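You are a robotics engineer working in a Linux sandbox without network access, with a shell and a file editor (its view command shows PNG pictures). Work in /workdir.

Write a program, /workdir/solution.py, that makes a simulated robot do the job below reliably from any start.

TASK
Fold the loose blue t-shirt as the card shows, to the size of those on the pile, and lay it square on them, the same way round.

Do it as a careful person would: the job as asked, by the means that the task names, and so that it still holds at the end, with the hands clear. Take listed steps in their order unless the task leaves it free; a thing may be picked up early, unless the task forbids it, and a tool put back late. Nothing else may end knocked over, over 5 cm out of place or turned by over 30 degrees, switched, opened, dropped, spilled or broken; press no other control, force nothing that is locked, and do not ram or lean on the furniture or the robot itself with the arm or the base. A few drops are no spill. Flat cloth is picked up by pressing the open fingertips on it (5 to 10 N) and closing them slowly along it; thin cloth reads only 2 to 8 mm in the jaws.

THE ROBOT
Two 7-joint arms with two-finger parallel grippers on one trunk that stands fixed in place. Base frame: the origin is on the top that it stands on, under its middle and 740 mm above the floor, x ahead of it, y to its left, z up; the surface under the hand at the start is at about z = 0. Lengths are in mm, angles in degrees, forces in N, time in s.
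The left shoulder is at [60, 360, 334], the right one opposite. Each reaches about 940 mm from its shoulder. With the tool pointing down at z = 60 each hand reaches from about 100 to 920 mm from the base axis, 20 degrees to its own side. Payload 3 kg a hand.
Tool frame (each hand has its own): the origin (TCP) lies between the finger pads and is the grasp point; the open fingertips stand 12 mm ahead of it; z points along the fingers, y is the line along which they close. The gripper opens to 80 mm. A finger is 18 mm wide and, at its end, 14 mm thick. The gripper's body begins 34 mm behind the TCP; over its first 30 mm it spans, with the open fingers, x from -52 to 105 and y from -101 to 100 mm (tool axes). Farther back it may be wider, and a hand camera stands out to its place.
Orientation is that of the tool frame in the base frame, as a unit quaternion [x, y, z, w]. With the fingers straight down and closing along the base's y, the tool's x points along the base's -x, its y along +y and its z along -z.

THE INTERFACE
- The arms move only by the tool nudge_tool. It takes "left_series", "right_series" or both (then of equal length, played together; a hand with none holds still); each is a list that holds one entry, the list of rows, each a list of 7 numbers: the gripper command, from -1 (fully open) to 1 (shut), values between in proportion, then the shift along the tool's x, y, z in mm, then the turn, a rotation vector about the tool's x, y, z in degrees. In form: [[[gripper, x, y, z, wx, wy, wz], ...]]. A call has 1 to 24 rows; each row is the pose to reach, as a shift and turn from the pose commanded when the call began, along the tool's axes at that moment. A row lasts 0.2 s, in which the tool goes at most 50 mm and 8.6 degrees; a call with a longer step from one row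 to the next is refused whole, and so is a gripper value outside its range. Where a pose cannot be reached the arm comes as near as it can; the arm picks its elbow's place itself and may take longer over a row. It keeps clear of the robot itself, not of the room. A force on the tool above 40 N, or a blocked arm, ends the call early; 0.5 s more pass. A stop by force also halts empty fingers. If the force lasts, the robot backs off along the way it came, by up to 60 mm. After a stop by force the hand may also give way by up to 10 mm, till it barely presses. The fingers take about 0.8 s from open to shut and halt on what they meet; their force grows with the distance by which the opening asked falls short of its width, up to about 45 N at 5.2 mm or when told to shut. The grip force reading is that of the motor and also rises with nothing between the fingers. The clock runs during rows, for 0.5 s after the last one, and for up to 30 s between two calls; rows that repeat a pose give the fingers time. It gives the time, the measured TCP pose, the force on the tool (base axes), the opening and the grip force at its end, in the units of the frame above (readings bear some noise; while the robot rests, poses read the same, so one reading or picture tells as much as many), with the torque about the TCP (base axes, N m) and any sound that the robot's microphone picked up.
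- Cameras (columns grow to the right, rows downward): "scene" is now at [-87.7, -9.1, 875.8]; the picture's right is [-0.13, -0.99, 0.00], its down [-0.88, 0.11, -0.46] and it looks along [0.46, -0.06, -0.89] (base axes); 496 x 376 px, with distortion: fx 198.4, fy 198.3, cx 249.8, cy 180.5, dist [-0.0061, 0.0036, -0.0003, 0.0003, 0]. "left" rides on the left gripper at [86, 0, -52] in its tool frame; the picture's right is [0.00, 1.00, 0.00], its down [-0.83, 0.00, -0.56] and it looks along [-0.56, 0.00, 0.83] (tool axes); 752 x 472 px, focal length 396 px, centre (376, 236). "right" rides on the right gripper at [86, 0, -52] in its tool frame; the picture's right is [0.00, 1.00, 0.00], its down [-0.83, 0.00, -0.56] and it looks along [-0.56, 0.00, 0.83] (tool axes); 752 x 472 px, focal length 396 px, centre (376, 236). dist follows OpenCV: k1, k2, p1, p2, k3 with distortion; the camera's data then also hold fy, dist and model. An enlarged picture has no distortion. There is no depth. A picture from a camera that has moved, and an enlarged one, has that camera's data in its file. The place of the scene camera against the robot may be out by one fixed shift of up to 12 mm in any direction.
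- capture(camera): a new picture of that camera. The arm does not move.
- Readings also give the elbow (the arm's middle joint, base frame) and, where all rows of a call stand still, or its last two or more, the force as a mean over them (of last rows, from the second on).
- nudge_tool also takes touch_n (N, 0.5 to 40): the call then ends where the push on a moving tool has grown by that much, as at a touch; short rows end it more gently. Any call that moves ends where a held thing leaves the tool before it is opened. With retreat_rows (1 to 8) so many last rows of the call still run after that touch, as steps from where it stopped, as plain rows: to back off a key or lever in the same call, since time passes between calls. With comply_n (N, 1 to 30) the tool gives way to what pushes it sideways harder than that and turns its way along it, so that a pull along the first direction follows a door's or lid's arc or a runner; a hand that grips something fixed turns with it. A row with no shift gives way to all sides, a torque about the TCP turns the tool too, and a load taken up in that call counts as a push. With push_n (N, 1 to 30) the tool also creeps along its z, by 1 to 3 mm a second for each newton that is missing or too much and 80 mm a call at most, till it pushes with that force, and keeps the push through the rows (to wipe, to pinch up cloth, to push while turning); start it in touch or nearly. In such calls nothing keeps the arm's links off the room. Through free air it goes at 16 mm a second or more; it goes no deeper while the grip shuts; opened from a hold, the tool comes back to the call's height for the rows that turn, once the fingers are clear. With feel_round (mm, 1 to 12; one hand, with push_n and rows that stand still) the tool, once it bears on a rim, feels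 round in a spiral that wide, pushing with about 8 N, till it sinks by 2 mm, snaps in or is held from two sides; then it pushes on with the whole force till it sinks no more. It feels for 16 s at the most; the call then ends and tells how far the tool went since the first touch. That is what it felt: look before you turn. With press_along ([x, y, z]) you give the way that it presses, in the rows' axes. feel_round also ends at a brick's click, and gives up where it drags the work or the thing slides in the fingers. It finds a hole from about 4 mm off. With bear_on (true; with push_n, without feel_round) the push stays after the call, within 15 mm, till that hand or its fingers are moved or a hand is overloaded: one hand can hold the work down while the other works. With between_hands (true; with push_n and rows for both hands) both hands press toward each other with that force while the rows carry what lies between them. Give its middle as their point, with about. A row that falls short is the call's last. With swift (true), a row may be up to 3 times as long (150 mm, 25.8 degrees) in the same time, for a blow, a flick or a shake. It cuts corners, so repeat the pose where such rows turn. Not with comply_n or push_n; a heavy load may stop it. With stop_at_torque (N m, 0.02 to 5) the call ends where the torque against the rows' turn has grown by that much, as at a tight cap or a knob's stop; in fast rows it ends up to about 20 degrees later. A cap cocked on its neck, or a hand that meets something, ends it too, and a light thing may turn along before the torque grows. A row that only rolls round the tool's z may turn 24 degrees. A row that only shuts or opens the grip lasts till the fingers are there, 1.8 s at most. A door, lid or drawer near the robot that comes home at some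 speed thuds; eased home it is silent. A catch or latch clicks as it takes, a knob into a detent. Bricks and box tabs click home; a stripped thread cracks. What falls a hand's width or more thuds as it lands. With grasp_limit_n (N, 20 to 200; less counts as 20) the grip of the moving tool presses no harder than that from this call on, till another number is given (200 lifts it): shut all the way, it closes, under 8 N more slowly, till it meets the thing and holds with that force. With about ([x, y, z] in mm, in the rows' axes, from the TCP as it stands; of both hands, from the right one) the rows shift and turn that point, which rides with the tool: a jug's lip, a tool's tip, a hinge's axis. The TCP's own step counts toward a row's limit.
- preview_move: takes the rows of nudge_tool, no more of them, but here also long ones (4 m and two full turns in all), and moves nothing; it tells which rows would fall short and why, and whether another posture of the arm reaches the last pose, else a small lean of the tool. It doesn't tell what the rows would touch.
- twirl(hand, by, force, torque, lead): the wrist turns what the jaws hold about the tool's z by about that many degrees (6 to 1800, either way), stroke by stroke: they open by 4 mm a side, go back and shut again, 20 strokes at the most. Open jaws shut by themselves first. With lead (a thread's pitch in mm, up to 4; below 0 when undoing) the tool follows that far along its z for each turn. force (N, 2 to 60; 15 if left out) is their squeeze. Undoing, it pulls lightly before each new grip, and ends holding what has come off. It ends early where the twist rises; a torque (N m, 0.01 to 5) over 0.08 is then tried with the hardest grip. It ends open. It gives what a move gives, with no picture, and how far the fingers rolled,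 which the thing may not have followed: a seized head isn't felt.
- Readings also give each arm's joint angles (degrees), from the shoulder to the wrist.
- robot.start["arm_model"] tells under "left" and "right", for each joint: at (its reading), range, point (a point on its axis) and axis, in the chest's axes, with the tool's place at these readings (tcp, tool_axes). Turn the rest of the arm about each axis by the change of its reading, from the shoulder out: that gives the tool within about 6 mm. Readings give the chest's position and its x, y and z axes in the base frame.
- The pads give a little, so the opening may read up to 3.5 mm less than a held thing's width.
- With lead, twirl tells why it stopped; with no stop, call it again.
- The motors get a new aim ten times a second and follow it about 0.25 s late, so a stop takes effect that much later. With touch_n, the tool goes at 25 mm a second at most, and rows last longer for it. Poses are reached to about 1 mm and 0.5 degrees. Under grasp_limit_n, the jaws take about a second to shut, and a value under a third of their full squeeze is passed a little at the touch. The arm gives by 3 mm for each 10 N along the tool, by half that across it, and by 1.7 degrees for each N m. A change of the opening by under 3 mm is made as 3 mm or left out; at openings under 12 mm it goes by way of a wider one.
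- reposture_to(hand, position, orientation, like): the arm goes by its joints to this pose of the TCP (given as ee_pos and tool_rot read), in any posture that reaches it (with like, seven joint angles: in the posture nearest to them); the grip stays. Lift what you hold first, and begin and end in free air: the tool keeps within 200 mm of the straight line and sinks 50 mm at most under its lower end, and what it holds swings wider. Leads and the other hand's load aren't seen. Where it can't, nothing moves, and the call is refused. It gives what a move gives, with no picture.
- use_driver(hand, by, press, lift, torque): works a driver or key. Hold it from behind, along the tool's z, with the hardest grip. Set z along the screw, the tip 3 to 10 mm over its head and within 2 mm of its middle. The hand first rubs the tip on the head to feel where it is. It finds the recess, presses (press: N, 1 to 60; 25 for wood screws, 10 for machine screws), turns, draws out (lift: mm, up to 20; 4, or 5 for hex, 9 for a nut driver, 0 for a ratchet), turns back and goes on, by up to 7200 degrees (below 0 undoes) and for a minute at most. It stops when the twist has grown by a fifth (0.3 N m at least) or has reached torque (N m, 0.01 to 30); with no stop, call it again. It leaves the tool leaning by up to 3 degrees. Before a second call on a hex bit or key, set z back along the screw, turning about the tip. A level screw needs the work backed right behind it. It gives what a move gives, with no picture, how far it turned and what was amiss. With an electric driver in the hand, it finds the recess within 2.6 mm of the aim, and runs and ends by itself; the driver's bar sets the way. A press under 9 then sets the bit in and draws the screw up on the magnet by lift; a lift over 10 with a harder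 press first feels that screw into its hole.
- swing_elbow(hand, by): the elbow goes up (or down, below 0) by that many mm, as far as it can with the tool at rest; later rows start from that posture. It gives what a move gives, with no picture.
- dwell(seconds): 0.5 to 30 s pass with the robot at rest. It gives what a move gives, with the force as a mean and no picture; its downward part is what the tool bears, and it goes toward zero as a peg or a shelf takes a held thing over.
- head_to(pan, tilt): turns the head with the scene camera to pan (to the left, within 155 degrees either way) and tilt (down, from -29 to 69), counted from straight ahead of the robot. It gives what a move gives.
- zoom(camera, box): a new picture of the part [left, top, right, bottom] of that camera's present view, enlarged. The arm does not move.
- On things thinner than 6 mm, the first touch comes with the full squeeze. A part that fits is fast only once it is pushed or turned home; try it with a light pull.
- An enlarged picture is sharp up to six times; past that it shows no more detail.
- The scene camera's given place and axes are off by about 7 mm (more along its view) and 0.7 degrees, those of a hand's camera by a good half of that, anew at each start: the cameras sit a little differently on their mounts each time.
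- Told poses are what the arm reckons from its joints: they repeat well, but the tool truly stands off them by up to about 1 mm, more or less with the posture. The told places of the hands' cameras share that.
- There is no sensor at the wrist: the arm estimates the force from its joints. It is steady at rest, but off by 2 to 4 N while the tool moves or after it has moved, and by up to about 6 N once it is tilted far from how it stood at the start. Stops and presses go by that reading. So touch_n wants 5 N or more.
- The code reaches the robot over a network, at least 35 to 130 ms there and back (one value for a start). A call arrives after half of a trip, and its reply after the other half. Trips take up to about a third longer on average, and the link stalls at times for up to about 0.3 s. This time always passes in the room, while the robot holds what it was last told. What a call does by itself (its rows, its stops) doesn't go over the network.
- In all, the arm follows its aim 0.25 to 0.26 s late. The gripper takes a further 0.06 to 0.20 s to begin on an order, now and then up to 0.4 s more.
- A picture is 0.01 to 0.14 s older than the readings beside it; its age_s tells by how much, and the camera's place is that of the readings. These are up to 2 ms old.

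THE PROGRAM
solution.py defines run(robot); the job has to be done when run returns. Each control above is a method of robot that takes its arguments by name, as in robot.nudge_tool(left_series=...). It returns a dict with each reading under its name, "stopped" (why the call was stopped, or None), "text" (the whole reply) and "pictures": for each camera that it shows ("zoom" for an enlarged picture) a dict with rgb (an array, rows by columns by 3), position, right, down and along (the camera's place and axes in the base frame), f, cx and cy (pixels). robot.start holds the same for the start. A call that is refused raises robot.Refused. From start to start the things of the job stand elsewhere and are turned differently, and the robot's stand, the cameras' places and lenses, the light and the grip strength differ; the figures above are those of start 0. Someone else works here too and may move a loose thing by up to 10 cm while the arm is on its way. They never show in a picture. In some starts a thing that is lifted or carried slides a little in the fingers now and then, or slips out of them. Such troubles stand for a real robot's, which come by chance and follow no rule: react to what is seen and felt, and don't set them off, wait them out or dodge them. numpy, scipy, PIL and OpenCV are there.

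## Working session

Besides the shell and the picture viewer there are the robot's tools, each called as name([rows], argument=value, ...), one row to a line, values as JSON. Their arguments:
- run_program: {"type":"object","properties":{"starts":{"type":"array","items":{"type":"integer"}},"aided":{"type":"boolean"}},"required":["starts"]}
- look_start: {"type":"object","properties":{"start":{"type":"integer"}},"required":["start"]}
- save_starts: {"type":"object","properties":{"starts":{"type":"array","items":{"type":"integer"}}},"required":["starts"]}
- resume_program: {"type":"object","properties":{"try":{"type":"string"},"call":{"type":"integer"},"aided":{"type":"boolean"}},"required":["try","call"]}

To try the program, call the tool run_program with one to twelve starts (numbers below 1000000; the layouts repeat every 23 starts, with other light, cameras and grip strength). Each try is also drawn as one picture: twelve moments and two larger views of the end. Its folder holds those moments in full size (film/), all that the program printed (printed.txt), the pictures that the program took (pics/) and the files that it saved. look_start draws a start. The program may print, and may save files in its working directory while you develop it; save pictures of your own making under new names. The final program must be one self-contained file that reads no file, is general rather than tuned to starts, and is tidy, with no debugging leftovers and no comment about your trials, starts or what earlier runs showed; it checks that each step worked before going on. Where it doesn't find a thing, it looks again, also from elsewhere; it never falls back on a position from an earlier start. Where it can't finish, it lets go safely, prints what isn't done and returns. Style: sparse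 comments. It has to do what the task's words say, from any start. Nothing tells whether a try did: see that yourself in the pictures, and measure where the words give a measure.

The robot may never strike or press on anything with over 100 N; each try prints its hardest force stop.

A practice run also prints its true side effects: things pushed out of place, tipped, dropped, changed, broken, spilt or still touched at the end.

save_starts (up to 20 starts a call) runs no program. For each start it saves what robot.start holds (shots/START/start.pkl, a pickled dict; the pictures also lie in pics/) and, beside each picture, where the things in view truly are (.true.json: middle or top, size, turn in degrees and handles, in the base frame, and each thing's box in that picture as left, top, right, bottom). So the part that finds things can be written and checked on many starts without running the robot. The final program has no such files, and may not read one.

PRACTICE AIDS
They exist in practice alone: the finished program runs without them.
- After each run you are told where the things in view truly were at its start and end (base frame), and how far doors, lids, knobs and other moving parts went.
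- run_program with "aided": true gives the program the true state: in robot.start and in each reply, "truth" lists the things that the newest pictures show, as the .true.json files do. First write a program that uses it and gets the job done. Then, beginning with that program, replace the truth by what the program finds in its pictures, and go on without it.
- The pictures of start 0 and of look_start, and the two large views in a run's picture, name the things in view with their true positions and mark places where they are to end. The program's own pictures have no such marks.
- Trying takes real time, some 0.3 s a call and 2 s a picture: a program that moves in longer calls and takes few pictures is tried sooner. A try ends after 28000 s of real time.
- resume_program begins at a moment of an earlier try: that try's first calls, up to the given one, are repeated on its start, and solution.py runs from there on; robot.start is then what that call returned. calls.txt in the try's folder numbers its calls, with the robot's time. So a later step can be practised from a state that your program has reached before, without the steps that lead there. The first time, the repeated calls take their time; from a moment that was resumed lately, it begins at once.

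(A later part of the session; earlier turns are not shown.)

View /workdir/tmp/m.png

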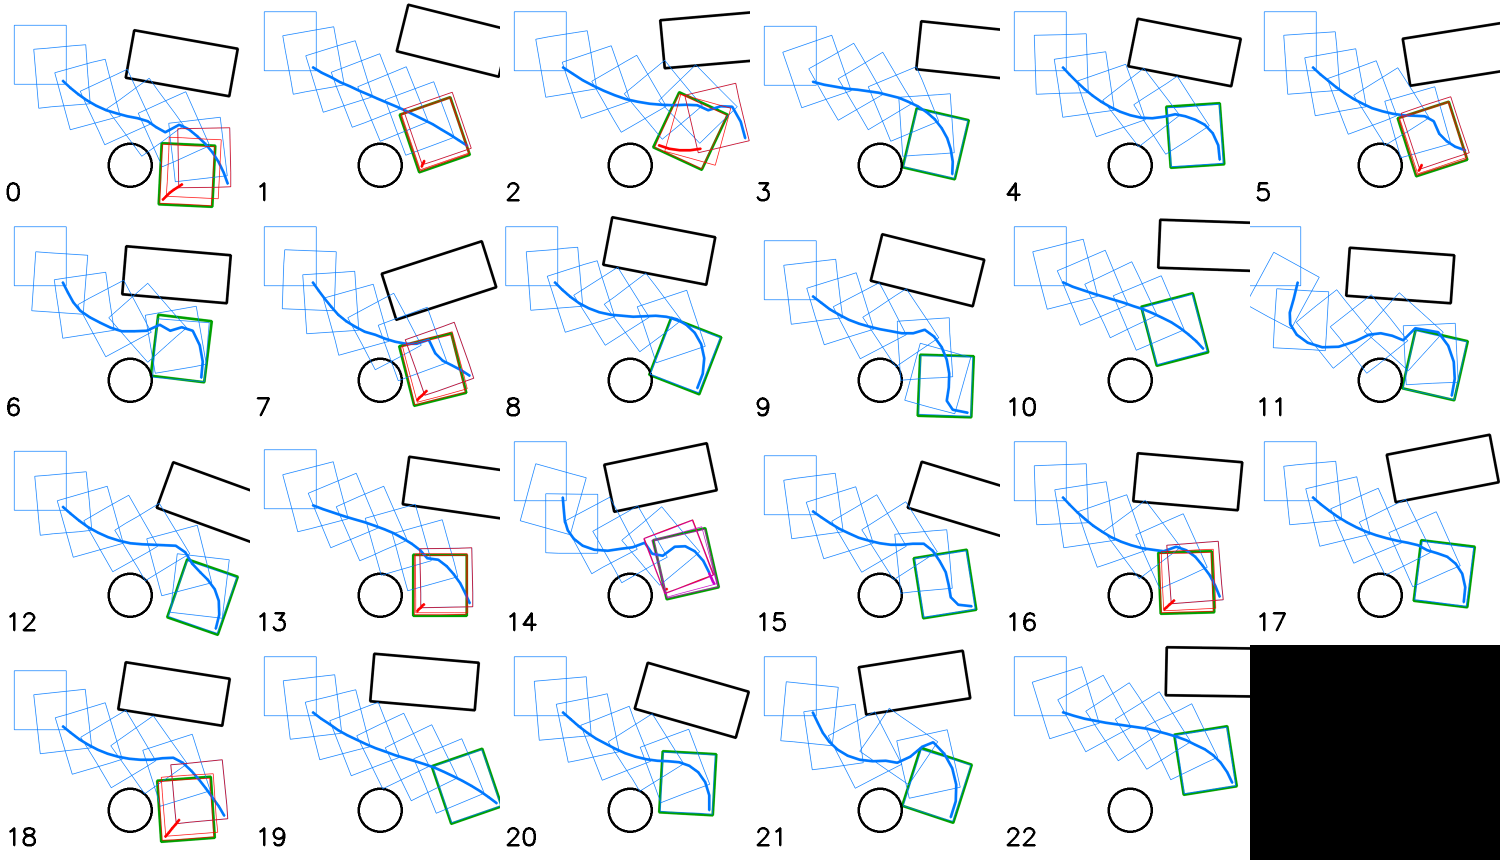

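```bash
cd /workdir; ls dev; cat dev/mk.sh
```

```text
core.py
dbg.py
e1.py
e10.py
e11.py
e12.py
e13.py
e14.py
e15.py
e16.py
e17.py
e18.py
e19.py
e2.py
e20.py
e21.py
e22.py
e23.py
e24.py
e25.py
e26.py
e27.py
e28.py
e29.py
e3.py
e4.py
e5.py
e6.py
e7.py
e8.py
e9.py
f1.py
f2.py
fit.py
job.py
lib0.py
lib1.py
mk.sh
mont.py
off.py
room.py
scan.py
see.py
tow.py
#!/bin/bash
cd /workdir; cat dev/core.py dev/fit.py dev/room.py dev/dbg.py dev/job.py "$@" > solution.py; python -m py_compile solution.py && echo ok
```

```bash
cd /workdir; cat dev/core.py dev/fit.py dev/room.py
```

```text
import numpy as np
import cv2
from scipy import ndimage as ndi
from scipy.optimize import least_squares
from scipy.spatial.transform import Rotation as Rot

HANDS = ("left", "right")
FOOT = {"left": np.array([60.0, 360.0]), "right": np.array([60.0, -360.0])}
OPEN, SHUT = -1.0, 1.0
SWING = 6


def unit(v):
    return np.asarray(v, float) / max(np.linalg.norm(v), 1e-9)


def perp(u):
    return np.array([-u[1], u[0]])


def heading(v):
    return float(np.degrees(np.arctan2(v[1], v[0])))


def along(deg):
    return np.array([np.cos(np.radians(deg)), np.sin(np.radians(deg))])


def wrap(a, period=360.0):
    return (a + period / 2) % period - period / 2


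def at(p, z):
    return np.array([p[0], p[1], z], float)


def dist(a, b):
    return float(np.linalg.norm(np.asarray(a, float) - b))


def jaws(mm):
    return 1 - mm / 40.0


def ori(yaw=0.0, lean=0.0, roll=0.0):
    """Fingers down, closing across the heading yaw; their tips lean toward it and roll to its left."""
    return Rot.from_euler("ZYX", np.stack(np.broadcast_arrays(yaw, 180 - np.asarray(lean), -np.asarray(roll)), -1), degrees=True)


class Arms:
    def __init__(self, robot):
        self.robot = robot
        self.now = robot.start
        self.aim = {h: self.measured(h) for h in HANDS}
        self.grip = {h: float(np.clip(jaws(self.now[h + "_grip_width"]), -1, 1)) for h in HANDS}
        for h in HANDS:
            if self.width(h) < 25 and self.now[h + "_gripper_force"] > 2: self.grip[h] = SHUT  # DEV

    def measured(self, h):
        return np.array(self.now[h + "_ee_pos"], float), Rot.from_quat(self.now[h + "_tool_rot"])

    def pos(self, h):
        return self.aim[h][0].copy()

    def rot(self, h):
        return self.aim[h][1]

    def width(self, h):
        return self.now[h + "_grip_width"]

    def row(self, h, p, q, g):
        p0, back = self.aim[h][0], self.aim[h][1].inv()
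        return [float(v) for v in (g, *back.apply(p - p0), *(back * q).as_rotvec(degrees=True))]

    def play(self, poses, **options):
        """Runs rows of (place, turn, grip) for each hand; True if all were reached."""
        for first in range(0, len(next(iter(poses.values()))), 24):
            part = {h: rows[first:first + 24] for h, rows in poses.items()}
            series = {h + "_series": [[self.row(h, *r) for r in rows]] for h, rows in part.items()}
            self.now = self.robot.nudge_tool(**series, **options)
            reached = not self.now["stopped"]
            for h, rows in part.items():
                p, q, self.grip[h] = rows[-1]
                self.aim[h] = (p, q)
            trace(self, part, options)  # DEV
            for h in HANDS:
                p, q = self.measured(h)
                if dist(p, self.aim[h][0]) > 12 or (q.inv() * self.aim[h][1]).magnitude() > 0.1:
                    self.aim[h], reached = (p, q), reached and "push_n" in options
                elif self.now["stopped"] and "now the measured one" in self.now["stopped"]:
                    self.aim[h] = (p, q)
                elif h in part and ("push_n" in options or self.now["stopped"]):
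                    self.aim[h] = (p, self.aim[h][1])
            if not reached:
                return False
        return True

    def rows(self, ways, step=48.0, turn=8.3):
        """Rows through the waypoints (place, turn, grip) of each hand; None keeps a value."""
        paths = {}
        for h, way in ways.items():
            path = [(*self.aim[h], self.grip[h])]
            for w in ([way] if isinstance(way, tuple) else way):
                p, q, g = (old if new is None else new for old, new in zip(path[-1], (*w, None, None)))
                path.append((np.array(p, float), q, g))
            paths[h] = path
        out = {h: [] for h in paths}
        for i in range(1, max(map(len, paths.values()))):
            legs = {h: (path[min(i, len(path)) - 1], path[min(i, len(path) - 1)]) for h, path in paths.items()}
            turns = {h: (a[1].inv() * b[1]).as_rotvec(degrees=True) for h, (a, b) in legs.items()}
            n = max(max(dist(a[0], b[0]) / step, np.linalg.norm(turns[h]) / turn) for h, (a, b) in legs.items())
            n = max(1, int(np.ceil(n)))
            for h, (a, b) in legs.items():
                out[h] += [(a[0] + (b[0] - a[0]) * k / n, a[1] * Rot.from_rotvec(turns[h] * k / n, degrees=True), b[2])
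                           for k in range(1, n + 1)]
        return out

    def move(self, ways, step=48.0, rest=0, **options):
        return self.play({h: rows + rows[-1:] * rest for h, rows in self.rows(ways, step).items()}, **options)

    def glide(self, ways, step=48.0, **options):
        """A move averaged over one swing of the hanging shirt, which leaves it still."""
        out = {}
        for h, rows in self.rows(ways, step).items():
            rows = [(*self.aim[h], self.grip[h])] * (SWING - 1) + rows + rows[-1:] * (SWING - 1)
            spans = [rows[i:i + SWING] for i in range(len(rows) - SWING + 1)]
            out[h] = [(np.mean([r[0] for r in s], 0), Rot.concatenate([r[1] for r in s]).mean(), s[-1][2]) for s in spans]
        return self.play(out, **options)

    def reaches(self, ways):
        series = {h + "_series": [[self.row(h, p, q, self.grip[h]) for p, q in way]] for h, way in ways.items()}
        reply = self.robot.preview_move(**series)["text"]
        if "short" in reply: log("preview", reply[:230])  # DEV
        return "short" not in reply

    def reposture(self, h, p, q):
        side = -1 if h == "left" else 1
        like = [side * heading(np.asarray(p[:2]) - FOOT[h]), -15, 0, 130, 0, 65, 0]
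        self.now = self.robot.reposture_to(hand=h, position=[float(v) for v in p],
                                           orientation=[float(v) for v in q.as_quat()], like=like)
        self.aim[h] = (np.array(p, float), q) if dist(self.measured(h)[0], p) < 5 else self.measured(h)


# Top views are maps of the table: far side up, the robot's left on the left.
MAP_X, MAP_Y, CELL, MAP_SHAPE = 800.0, 700.0, 2.0, (470, 820)


def map_xy(rows, cols):
    return np.stack([MAP_X - np.asarray(rows) * CELL, MAP_Y - np.asarray(cols) * CELL], -1)


def map_px(p):
    p = np.asarray(p, float)
    return np.stack([MAP_Y - p[..., 1], MAP_X - p[..., 0]], -1) / CELL


MAP = map_xy(*np.indices(MAP_SHAPE))


def points(mask):
    return map_xy(*np.nonzero(mask))


def project(pic, p):
    d = np.asarray(p, float) - pic["position"]
    depth = np.maximum(d @ pic["along"], 1e-3)
    return np.stack([pic["f"] * (d @ pic["right"]) / depth + pic["cx"] - 0.5,
                     pic.get("fy", pic["f"]) * (d @ pic["down"]) / depth + pic["cy"] - 0.5], -1)


def top_view(pic, z=3.0, image=None):
    uv = project(pic, np.dstack([MAP, np.full(MAP_SHAPE, z)])).astype(np.float32)
    return cv2.remap(np.asarray(pic["rgb"]) if image is None else image, uv, None, cv2.INTER_LINEAR)


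def warmth(rgb):
    f = cv2.GaussianBlur(rgb.astype(np.float32), (0, 0), 0.7)
    return (f[..., 0] - f[..., 2]) / (f[..., 0] + f[..., 2] + 12)


def largest(mask):
    labels, n = ndi.label(mask)
    return labels == 1 + np.argmax(ndi.sum(mask, labels, range(1, n + 1))) if n else mask


# Half the outline of the flat shirt: (across, down from the collar tips), from the neck to the hem.
HALF = np.array([(0, 21), (32, 16), (58, 0), (85, 17), (162, 48), (239, 88), (266, 112),
                 (207, 203), (175, 198), (173, 472), (0, 472)], float)


def resample(line, step):
    s = np.r_[0, np.cumsum(np.linalg.norm(np.diff(line, axis=0), axis=1))]
    t = np.arange(step / 2, s[-1], step)
    return np.stack([np.interp(t, s, line[:, k]) for k in (0, 1)], 1)


def outline(half):
    """Points round a symmetric outline and their outward normals."""
    p = resample(half, 6.0)
    d = np.gradient(p, axis=0)
    n = np.stack([d[:, 1], -d[:, 0]], 1) / np.linalg.norm(d, axis=1, keepdims=True)
    return np.vstack([p, p * [-1, 1]]), np.vstack([n, n * [-1, 1]])


class Frame:
    """Where a garment lies: the middle of its collar end and the heading from there to the hem."""

    def __init__(self, origin, down):
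        self.origin, self.heading = np.array(origin, float), float(down)
        self.down = along(down)
        self.side = perp(self.down)
        self.axes = np.array([self.side, self.down])

    def table(self, p):
        return self.origin + np.asarray(p, float) @ self.axes

    def own(self, p):
        return (np.asarray(p, float)[..., :2] - self.origin) @ self.axes.T


class Shape:
    """A silhouette in the top view."""

    def __init__(self, mask):
        self.mask = mask
        self.points = points(mask)
        self.area = mask.sum() * CELL ** 2
        self.depth = ndi.gaussian_filter(ndi.distance_transform_edt(mask) - ndi.distance_transform_edt(~mask), 1) * CELL

    def inside(self, p):
        """How far within the edge points lie; below zero outside."""
        return ndi.map_coordinates(self.depth, np.moveaxis(map_px(np.atleast_2d(p))[..., ::-1], -1, 0), order=1, mode="nearest")

    def agreement(self, frame, model, slack=7.0):
        p, n = frame.table(model[0]), model[1] @ frame.axes
        facing = (self.inside(p - 4 * n) - self.inside(p + 4 * n)) / 8
        return np.exp(-(self.inside(p) / slack) ** 2 / 2) * np.clip((facing - 0.5) / 0.35, 0, 1)

    def refine(self, frame, model, slacks=(14, 9, 6)):
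        x = np.r_[frame.origin, frame.heading]
        for slack in slacks:
            w = np.sqrt(self.agreement(Frame(x[:2], x[2]), model, slack))
            x = least_squares(lambda v: np.r_[w * self.inside(Frame(v[:2], v[2]).table(model[0])), 0.05 * (v - x)],
                              x, x_scale=[1, 1, 0.3], max_nfev=8).x
        return Frame(x[:2], x[2])

    def fits(self, model, count=6):
        """The best places for a model outline, of which only a part may show."""
        shrink, reach = 3, 64
        field = cv2.resize(self.mask.astype(np.float32), None, fx=1 / shrink, fy=1 / shrink, interpolation=cv2.INTER_AREA)
        middle = model[0].mean(0)
        found = []
        for down in range(0, 360, 5):
            axes = Frame((0, 0), down).axes
            kernel = np.zeros((2 * reach + 1,) * 2, np.float32)
            for gap in (-12, -6, 6, 12):
                q = np.round(reach - (model[0] - middle + gap * model[1]) @ axes / (CELL * shrink)).astype(int)
                np.add.at(kernel, (q[:, 0], q[:, 1]), -np.sign(gap))
            score = cv2.filter2D(field, -1, kernel, borderType=cv2.BORDER_CONSTANT)
            r, c = np.unravel_index(score.argmax(), score.shape)
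            found.append((score.max(), Frame(map_xy(r * shrink + 1, c * shrink + 1) - middle @ axes, down)))
        peaks = [f for i, f in enumerate(found) if f[0] >= max(found[i - 1][0], found[(i + 1) % len(found)][0])]
        frames = [self.refine(f, model) for _, f in sorted(peaks, key=lambda f: -f[0])[:count]]
        return sorted(frames, key=lambda f: -self.agreement(f, model).sum())

    def shift(self, cloth, table, p, reach=60, size=75):
        """How far the silhouette has to be moved to agree with a closer look round p."""
        c, r = np.round(map_px(p)).astype(int)
        pad = reach + size
        seen = np.pad(cloth.astype(np.float32) - table, pad)[r + reach:r + pad + size + 1, c + reach:c + pad + size + 1]
        known = np.pad(np.tanh(self.depth / 4).astype(np.float32), pad, constant_values=-1)[r:r + 2 * pad + 1, c:c + 2 * pad + 1]
        moves = (np.moveaxis(np.indices((2 * reach + 1,) * 2), 0, -1) - reach) * CELL
        score = cv2.matchTemplate(known, seen, cv2.TM_CCORR) - 4 * np.linalg.norm(moves, axis=-1)
        return moves[np.unravel_index(score.argmax(), score.shape)]

    def edge(self, p, out, within=35.0):
        """Where a line through p leaves the silhouette, or None."""
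        line = p + np.arange(-within, within)[:, None] * unit(out)
        d = self.inside(line)
        leaves = np.nonzero((d[:-1] > 0) & (d[1:] <= 0))[0]
        return line[leaves[np.argmin(np.abs(leaves - within))]] + unit(out) / 2 if len(leaves) else None

    def tip(self, p, out, within=45.0):
        """The farthest point in a direction, near p, or None."""
        near = self.points[np.linalg.norm(self.points - p, axis=1) < within]
        if not len(near):
            return None
        k = near @ unit(out)
        return near[k > k.max() - 2.5].mean(0) + unit(out) * 2


SHIRT = outline(HALF)
TOP = tuple(a[(SHIRT[0][:, 1] < 70)] for a in SHIRT)


# Balls (x, y, z, radius in tool axes) that cover a hand, its camera and its wrist.
BALLS = np.array([(0, 72, -62, 32), (0, -72, -62, 32), (0, 26, -70, 38), (0, -26, -70, 38), (80, 0, -60, 28),
                  (-30, 0, -56, 24), (0, 0, -135, 50), (0, 0, -205, 58), (0, 0, -275, 58)], float)
RADII = np.r_[BALLS[:, 3], 64]


def skeleton(h, p, q):
    """The balls' middles for one or many turns of the hand; the last is the middle of the wrist."""
    m = q.as_matrix().reshape(-1, 3, 3)
    balls = np.asarray(p, float) + BALLS[:, :3] @ m.transpose(0, 2, 1)
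    z = m[:, :, 2]
    joint = p - 210 * z
    back = at(FOOT[h], 650) - joint
    back -= z * (back * z).sum(1, keepdims=True)
    wrist = joint + 88 * back / np.linalg.norm(back, axis=1, keepdims=True)
    return np.concatenate([balls, wrist[:, None]], 1)


def apart(poses):
    a, b = (skeleton(h, *poses[h][:2])[0] for h in HANDS)
    return float((np.linalg.norm(a[:, None] - b, axis=2) - RADII[:, None] - RADII).min())


class Room:
    """The wall behind the table, and the near left corner of the tent card in front of it."""

    def __init__(self, wall, card):
        self.wall, self.card = wall, card

    def card_gap(self, p, z):
        side, depth = np.moveaxis(self.card.own(p), -1, 0)
        front = 0.33 * z - 0.94 * depth
        return np.maximum(np.hypot(np.maximum(side, 0), np.maximum(front, 0)) + np.minimum(np.maximum(side, front), 0), z - 270)

    def margin(self, h, p, q):
        """The least of a hand's clearance and of what is left of the arm's reach."""
        s = skeleton(h, p, q)
        x, y, z = np.moveaxis(s, -1, 0)
        gaps = [self.wall + 15 * (z - RADII > 110) - x,
                self.card_gap(s, z),
                np.hypot(x - np.clip(x, 0, np.where(z - RADII < 130, 40, 0)), y) - 38, z + 12]
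        gaps += [np.maximum(np.hypot(x - fx, y - fy) - np.where(z - RADII < 60, 105, 85), z - 420) for fx, fy in FOOT.values()]
        reach = np.linalg.norm(s[:, -1] - at(FOOT[h], 334), axis=1)
        return np.minimum.reduce([(np.minimum.reduce(gaps) - RADII).min(1), reach - 222, 700 - reach])

    def turn(self, h, spots, yaws, rolls=(0,)):
        """The plainest turn (yaw, lean, roll) that suits all spots, and its margin; yaws maps each to a cost."""
        out = heading(np.asarray(spots[0])[:2] - FOOT[h])
        options = np.array([(yaw, lean, roll, cost + abs(lean) + 1.5 * abs(roll) + 0.08 * abs(yaw - out))
                            for yaw, cost in yaws.items() for lean in range(-36, 37, 6) for roll in rolls])
        q = ori(*options[:, :3].T)
        margin = np.min([self.margin(h, p, q) for p in spots], 0)
        margin = np.minimum(margin, 2 * (150 - np.abs(options[:, 0] - out)))
        best = np.argmin(options[:, 3] + 4 * np.maximum(16 - margin, 0) + 30 * np.maximum(-margin, 0))
        return tuple(options[best, :3]), float(margin[best])
```

```bash
cd /workdir; cat dev/job.py dev/see.py dev/dbg.py
```

```text
class Trouble(Exception):
    """A step did not work; the job looks again and goes on from what it sees."""


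class Spot:
    """A place on the cloth's edge and the way out of the cloth there; a corner also has the way to its tip."""

    def __init__(self, p, out, tip=None, inset=12.0, opening=36.0, thick=2.4):
        self.p, self.out, self.inset, self.opening, self.thick = np.array(p, float), unit(out), inset, opening, thick
        self.tip = None if tip is None else unit(tip)

    def middle(self):
        side = 0 if self.tip is None else 22 * (self.tip - self.out * (self.tip @ self.out))
        return self.p - self.inset * self.out - side

    def yaws(self, play=(0, 15, -15, 30, -30)):
        return {wrap(heading(self.out) + s + d): 1.2 * abs(d) for s in (90, -90) for d in play}


def blue(rgb):
    return ndi.binary_opening(warmth(rgb) < -0.25)


class Job:
    def __init__(self, robot):
        self.robot = robot
        self.arms = Arms(robot)
        self.room = Room(742, 290, -400)
        self.turns = {h: (0, 0, 0) for h in HANDS}
        self.skew = {h: 0.0 for h in HANDS}

    def go(self, ways, smooth=False, **options):
        """Moves each hand through its (place, turn, grip); a turn is (yaw, lean, roll)."""
        full = {}
        for h, way in ways.items():
            full[h] = []
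            for p, turn, grip in ((*w, None, None)[:3] for w in ([way] if isinstance(way, tuple) else way)):
                self.turns[h] = self.turns[h] if turn is None else turn
                full[h].append((p, ori(*self.turns[h]), grip))
        if not (self.arms.glide if smooth else self.arms.move)(full, **options):
            raise Trouble("a move fell short")

    def park(self):
        places = {"left": ([self.room.wall - 310, 70, 620], (0, -27, 0)), "right": ([380, -400, 420], (0, 0, 0))}
        ways = {}
        for h, side in zip(HANDS, (1, -1)):
            p, (goal, turn) = self.arms.pos(h), places[h]
            aside = [np.clip(p[0], 300, self.room.wall - 180), side * max(side * p[1], 130 if h == "left" else 230), max(p[2], 380)]
            ways[h] = [(at(p, max(p[2], 110)),), (aside, tuple(np.add(self.turns[h], turn) / 2), OPEN), (goal, turn)]
        try:
            self.go(ways)
        except Trouble:
            pass
        for h in HANDS:
            self.turns[h] = places[h][1]
            if abs(self.arms.now[h + "_joint angles"][2]) > 45 or dist(self.arms.pos(h), places[h][0]) > 5:
                self.arms.reposture(h, places[h][0], ori(*places[h][1]))

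    def look(self, tag="", model=SHIRT):
        self.park()
        self.robot.dwell(seconds=0.5)
        reply = self.robot.capture(camera="left")
        self.top = top_view(reply["pictures"]["left"])
        self.shape = Shape(ndi.binary_fill_holes(largest(blue(self.top) & (MAP[..., 1] > -380))))
        if model is not None:
            self.frame = self.shape.fits(model)[0]
        save(self.top, tag, t=shirt_truth(reply), lines=[] if model is None else [self.frame.table(np.vstack([model[0][:len(model[0]) // 2], model[0][len(model[0]) // 2:][::-1]]))])  # DEV

    def take(self, spots, yaws=None, leans=None):
        """Pinches the cloth's edge at one spot for each hand, after a close look at it."""
        turns = {}
        for h, s in spots.items():
            turns[h], margin = self.room.turn(h, [at(s.middle(), 14), at(s.middle(), 100)], yaws[h] if yaws else s.yaws())
            if leans: turns[h] = (turns[h][0], leans, 0)
            log("  take", h, s.middle(), np.array(turns[h]), margin)  # DEV
        self.go({h: [(at(s.middle(), 240), turns[h], jaws(s.opening)), (at(s.middle(), 100),)] for h, s in spots.items()})
        rows = {}
        for h, s in spots.items():
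            top = top_view(self.robot.capture(camera=h)["pictures"][h], s.thick)
            near = Shape(blue(top))
            shift = self.shape.shift(near.mask, warmth(top) > 0.12, s.p)
            p = near.edge(s.p + shift, s.out) if s.tip is None else near.tip(s.p + shift, s.tip, 30)
            log("  fine", h, shift, None if p is None else p - s.p)  # DEV
            if p is None:
                raise Trouble("the cloth is not where it was")
            s.p, s.slip = p, p - s.p
            yaw, lean, _ = turns[h]
            low = 12 * np.cos(np.radians(lean)) + 9 * abs(np.sin(np.radians(lean))) + s.thick - 1.6
            steps = [(10, s.opening), (4, s.opening), (0, s.opening), (0, s.opening), (0, 0), (0, 0)]
            rows[h] = [(at(s.middle(), low + z), ori(*turns[h]), jaws(mm)) for z, mm in steps]
        self.go({h: (r[0][0] + [0, 0, 12], turns[h]) for h, r in rows.items()})
        self.arms.play(rows)
        log("  pinch", self.arms.now["t"], {h: (self.arms.now[h + "_ee_pos"], self.arms.width(h), self.arms.now[h + "_wrist_force"][2]) for h in spots})  # DEV
        self.holding(spots)

    def holding(self, hands):
        if not all(0.9 < self.arms.width(h) < 30 for h in hands):
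            raise Trouble("the cloth is not in the fingers")

    def let_go(self, hands=HANDS, comb=(0, 0)):
        self.go({h: [(None, None, jaws(26)), (self.arms.pos(h) + at(comb, 2),), (self.arms.pos(h) + at(comb, 45),)] for h in hands})

    def carry(self, path, yaws, **options):
        """Moves the hands through places {hand: place}, each with the yaw given for it and the lean that it needs."""
        ways = {h: [] for h in yaws[0]}
        for places, yaw in zip(path, yaws):
            for h in ways:
                turn, margin = self.room.turn(h, [places[h]], {yaw[h]: 0})
                if margin < 5: log("  tight", h, places[h], np.array(turn), margin)  # DEV
                ways[h].append((places[h], turn))
        self.go(ways, **options)
        self.holding(ways)


SIZE = np.array([214.0, 244.0])


def blue(rgb):
    return ndi.binary_opening(warmth(rgb) < -0.25)


def wood(top):
    """The bare table in a top view."""
    warm = warmth(top)
    return warm > 0.55 * np.median(warm[warm > 0.1]) if (warm > 0.1).any() else warm > 0.1


def find_wall(pic):
    bare = ndi.binary_opening(wood(top_view(pic, 0)), iterations=3)[:, (MAP[0, :, 1] > -150) & (MAP[0, :, 1] < 330)]
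    rows = np.nonzero(bare.mean(1) > 0.3)[0]
    return float(MAP[rows[0], 0, 0]) if len(rows) else None


def find_card(pic, wall):
    """The card's near left corner, facing along its depth; None if there is none."""
    top = top_view(pic, 0)
    light, bare = top.astype(float).mean(2), wood(top)
    paper = ~bare & ~blue(top) & (light > 0.7 * np.median(light[bare])) & (MAP[..., 0] > 200) & (MAP[..., 0] < wall - 20)
    paper = largest(ndi.binary_opening(ndi.binary_closing(paper, iterations=2), iterations=4))
    if paper.sum() * CELL ** 2 < 8000:
        return None
    hull = cv2.approxPolyDP(cv2.convexHull(points(paper).astype(np.float32)), 7, True)[:, 0]
    a, b = max(zip(hull, np.roll(hull, -1, 0)), key=lambda e: 2 * (e[0][1] - e[1][1]) - dist(*e))
    return Frame(a, heading(perp(b - a)))


def relief(pics, xy, heights):
    """The height at each place of a grid, from pictures taken side by side."""
    def grain(pic):
        light = np.log(np.asarray(pic["rgb"], np.float32).sum(2) + 20)
        return cv2.GaussianBlur(light, (0, 0), 0.8) - cv2.GaussianBlur(light, (0, 0), 5)

    grains, score = [grain(p) for p in pics], []
    for z in heights:
        grid = np.dstack([xy, np.full(xy.shape[:2], z)])
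        seen = np.array([cv2.remap(g, project(p, grid).astype(np.float32), None, cv2.INTER_LINEAR) for p, g in zip(pics, grains)])
        common, total = (cv2.GaussianBlur(v, (0, 0), 2.5) for v in (seen.mean(0) ** 2, (seen ** 2).mean(0)))
        score.append(common / (total + 1e-6))
    return ndi.median_filter(heights[np.argmax(score, 0)], 5)


def grid(frame, half):
    g = np.arange(-half, half + 1, CELL)
    return frame.table(np.stack(np.meshgrid(g, g), -1))


def pile_mask(top):
    return largest(ndi.binary_fill_holes(ndi.binary_closing(blue(top) & (MAP[..., 1] < -390), iterations=6)))


def box_frame(shape, toward):
    """The middle of a squarish silhouette, and the way of its sides nearest to a heading."""
    middle, _, angle = cv2.minAreaRect(shape.points.astype(np.float32))
    return Frame(middle, toward + wrap(angle - toward, 90))


def find_pile(pics):
    """The middle of the top shirt, facing toward its collar, and its height."""
    middle = points(pile_mask(top_view(pics[0], 40))).mean(0)
    height = float(np.median(relief(pics, grid(Frame(middle, 0), 70), np.arange(0, 130, 1.0))))
    top = top_view(pics[0], height - 8)
    shape = Shape(pile_mask(top))
    motif = points(ndi.binary_erosion(shape.mask, iterations=6) & wood(top))
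    frame = box_frame(shape, heading(shape.points.mean(0) - motif.mean(0)) if len(motif) > 100 else 0)
    return shape.refine(frame, FOLDED), height


FOLDED = outline(np.array([(0, -1), (1, -1), (1, 0.6)]) * SIZE / 2)
import time, builtins, pickle
T0 = time.time()
def log(*a):
    with open("log.txt", "a") as f: builtins.print(*[np.round(x, 1).tolist() if isinstance(x, np.ndarray) else (round(float(x), 2) if isinstance(x, (float, np.floating)) else x) for x in a], file=f)
def trace(s, part, options):
    r = s.now
    with open("trace.txt", "a") as f:
        f.write(f"{r['t']} w{time.time()-T0:.0f} n{len(next(iter(part.values())))} {options} " + " | ".join(f"{h[0]} {r[h+'_ee_pos']} e{np.round(s.measured(h)[0]-s.aim[h][0],1).tolist()} q{[round(v) for v in r[h+'_joint angles']]} w{r[h+'_grip_width']} g{r[h+'_gripper_force']} F{r[h+'_wrist_force']}" for h in part) + "\n")
    if r["stopped"] and "as much as was asked" not in r["stopped"]: log(r["t"], "STOP", r["stopped"][:120])
    for h in part:
        if dist(s.measured(h)[0], s.aim[h][0]) > 8 and not options: log(r["t"], "SHORT", h, s.measured(h)[0], "aim", s.aim[h][0], r[h + "_joint angles"], r["text"].split("t: ")[0][:200])
def shirt_truth(r):
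    for t in (r.get("truth") or []):
        if t["name"] == "blue t-shirt": return t
_n = [0]
def save(top, tag, marks=(), t=None, lines=(), crop=(50, 560)):
    im = top[:, :, ::-1].copy()
    for l in lines: cv2.polylines(im, [np.round(map_px(l) * 16).astype(np.int32)], True, (0, 255, 255), 1, cv2.LINE_AA, 4)
    for p in marks: cv2.circle(im, tuple(int(round(v)) for v in map_px(p)), 3, (0, 0, 255), -1)
    if t:
        log("   truth", [[int(v) for v in p] for p in t["own_corners"] + [t["neck"]]], "open", t["lies_open"], "top", t["top_z"])
        for p, s in zip(t["own_corners"] + [t["neck"]], ["H1", "H2", "S1", "S2", "N"]):
            q = tuple(int(round(v)) for v in map_px(p)); cv2.circle(im, q, 2, (0, 255, 0), -1); cv2.putText(im, s, q, 0, 0.4, (0, 255, 0), 1)
    _n[0] += 1
    cv2.imwrite(f"v{_n[0]:02d}_{tag}.png", im[:400 if crop[1] < 600 else None, crop[0]:crop[1]])
def which(robot):
    xs = [549.7,572.2,484.4,509.5,484.8,549.0,551.6,556.5,534.3,576.9,522.3,636.5,558.0,601.2,601.6,549.6,524.6,514.8,551.5,569.3,607.2,554.9,516.5]
    return int(np.argmin(np.abs(np.array(xs) - robot.start["left_ee_pos"][0])))
```

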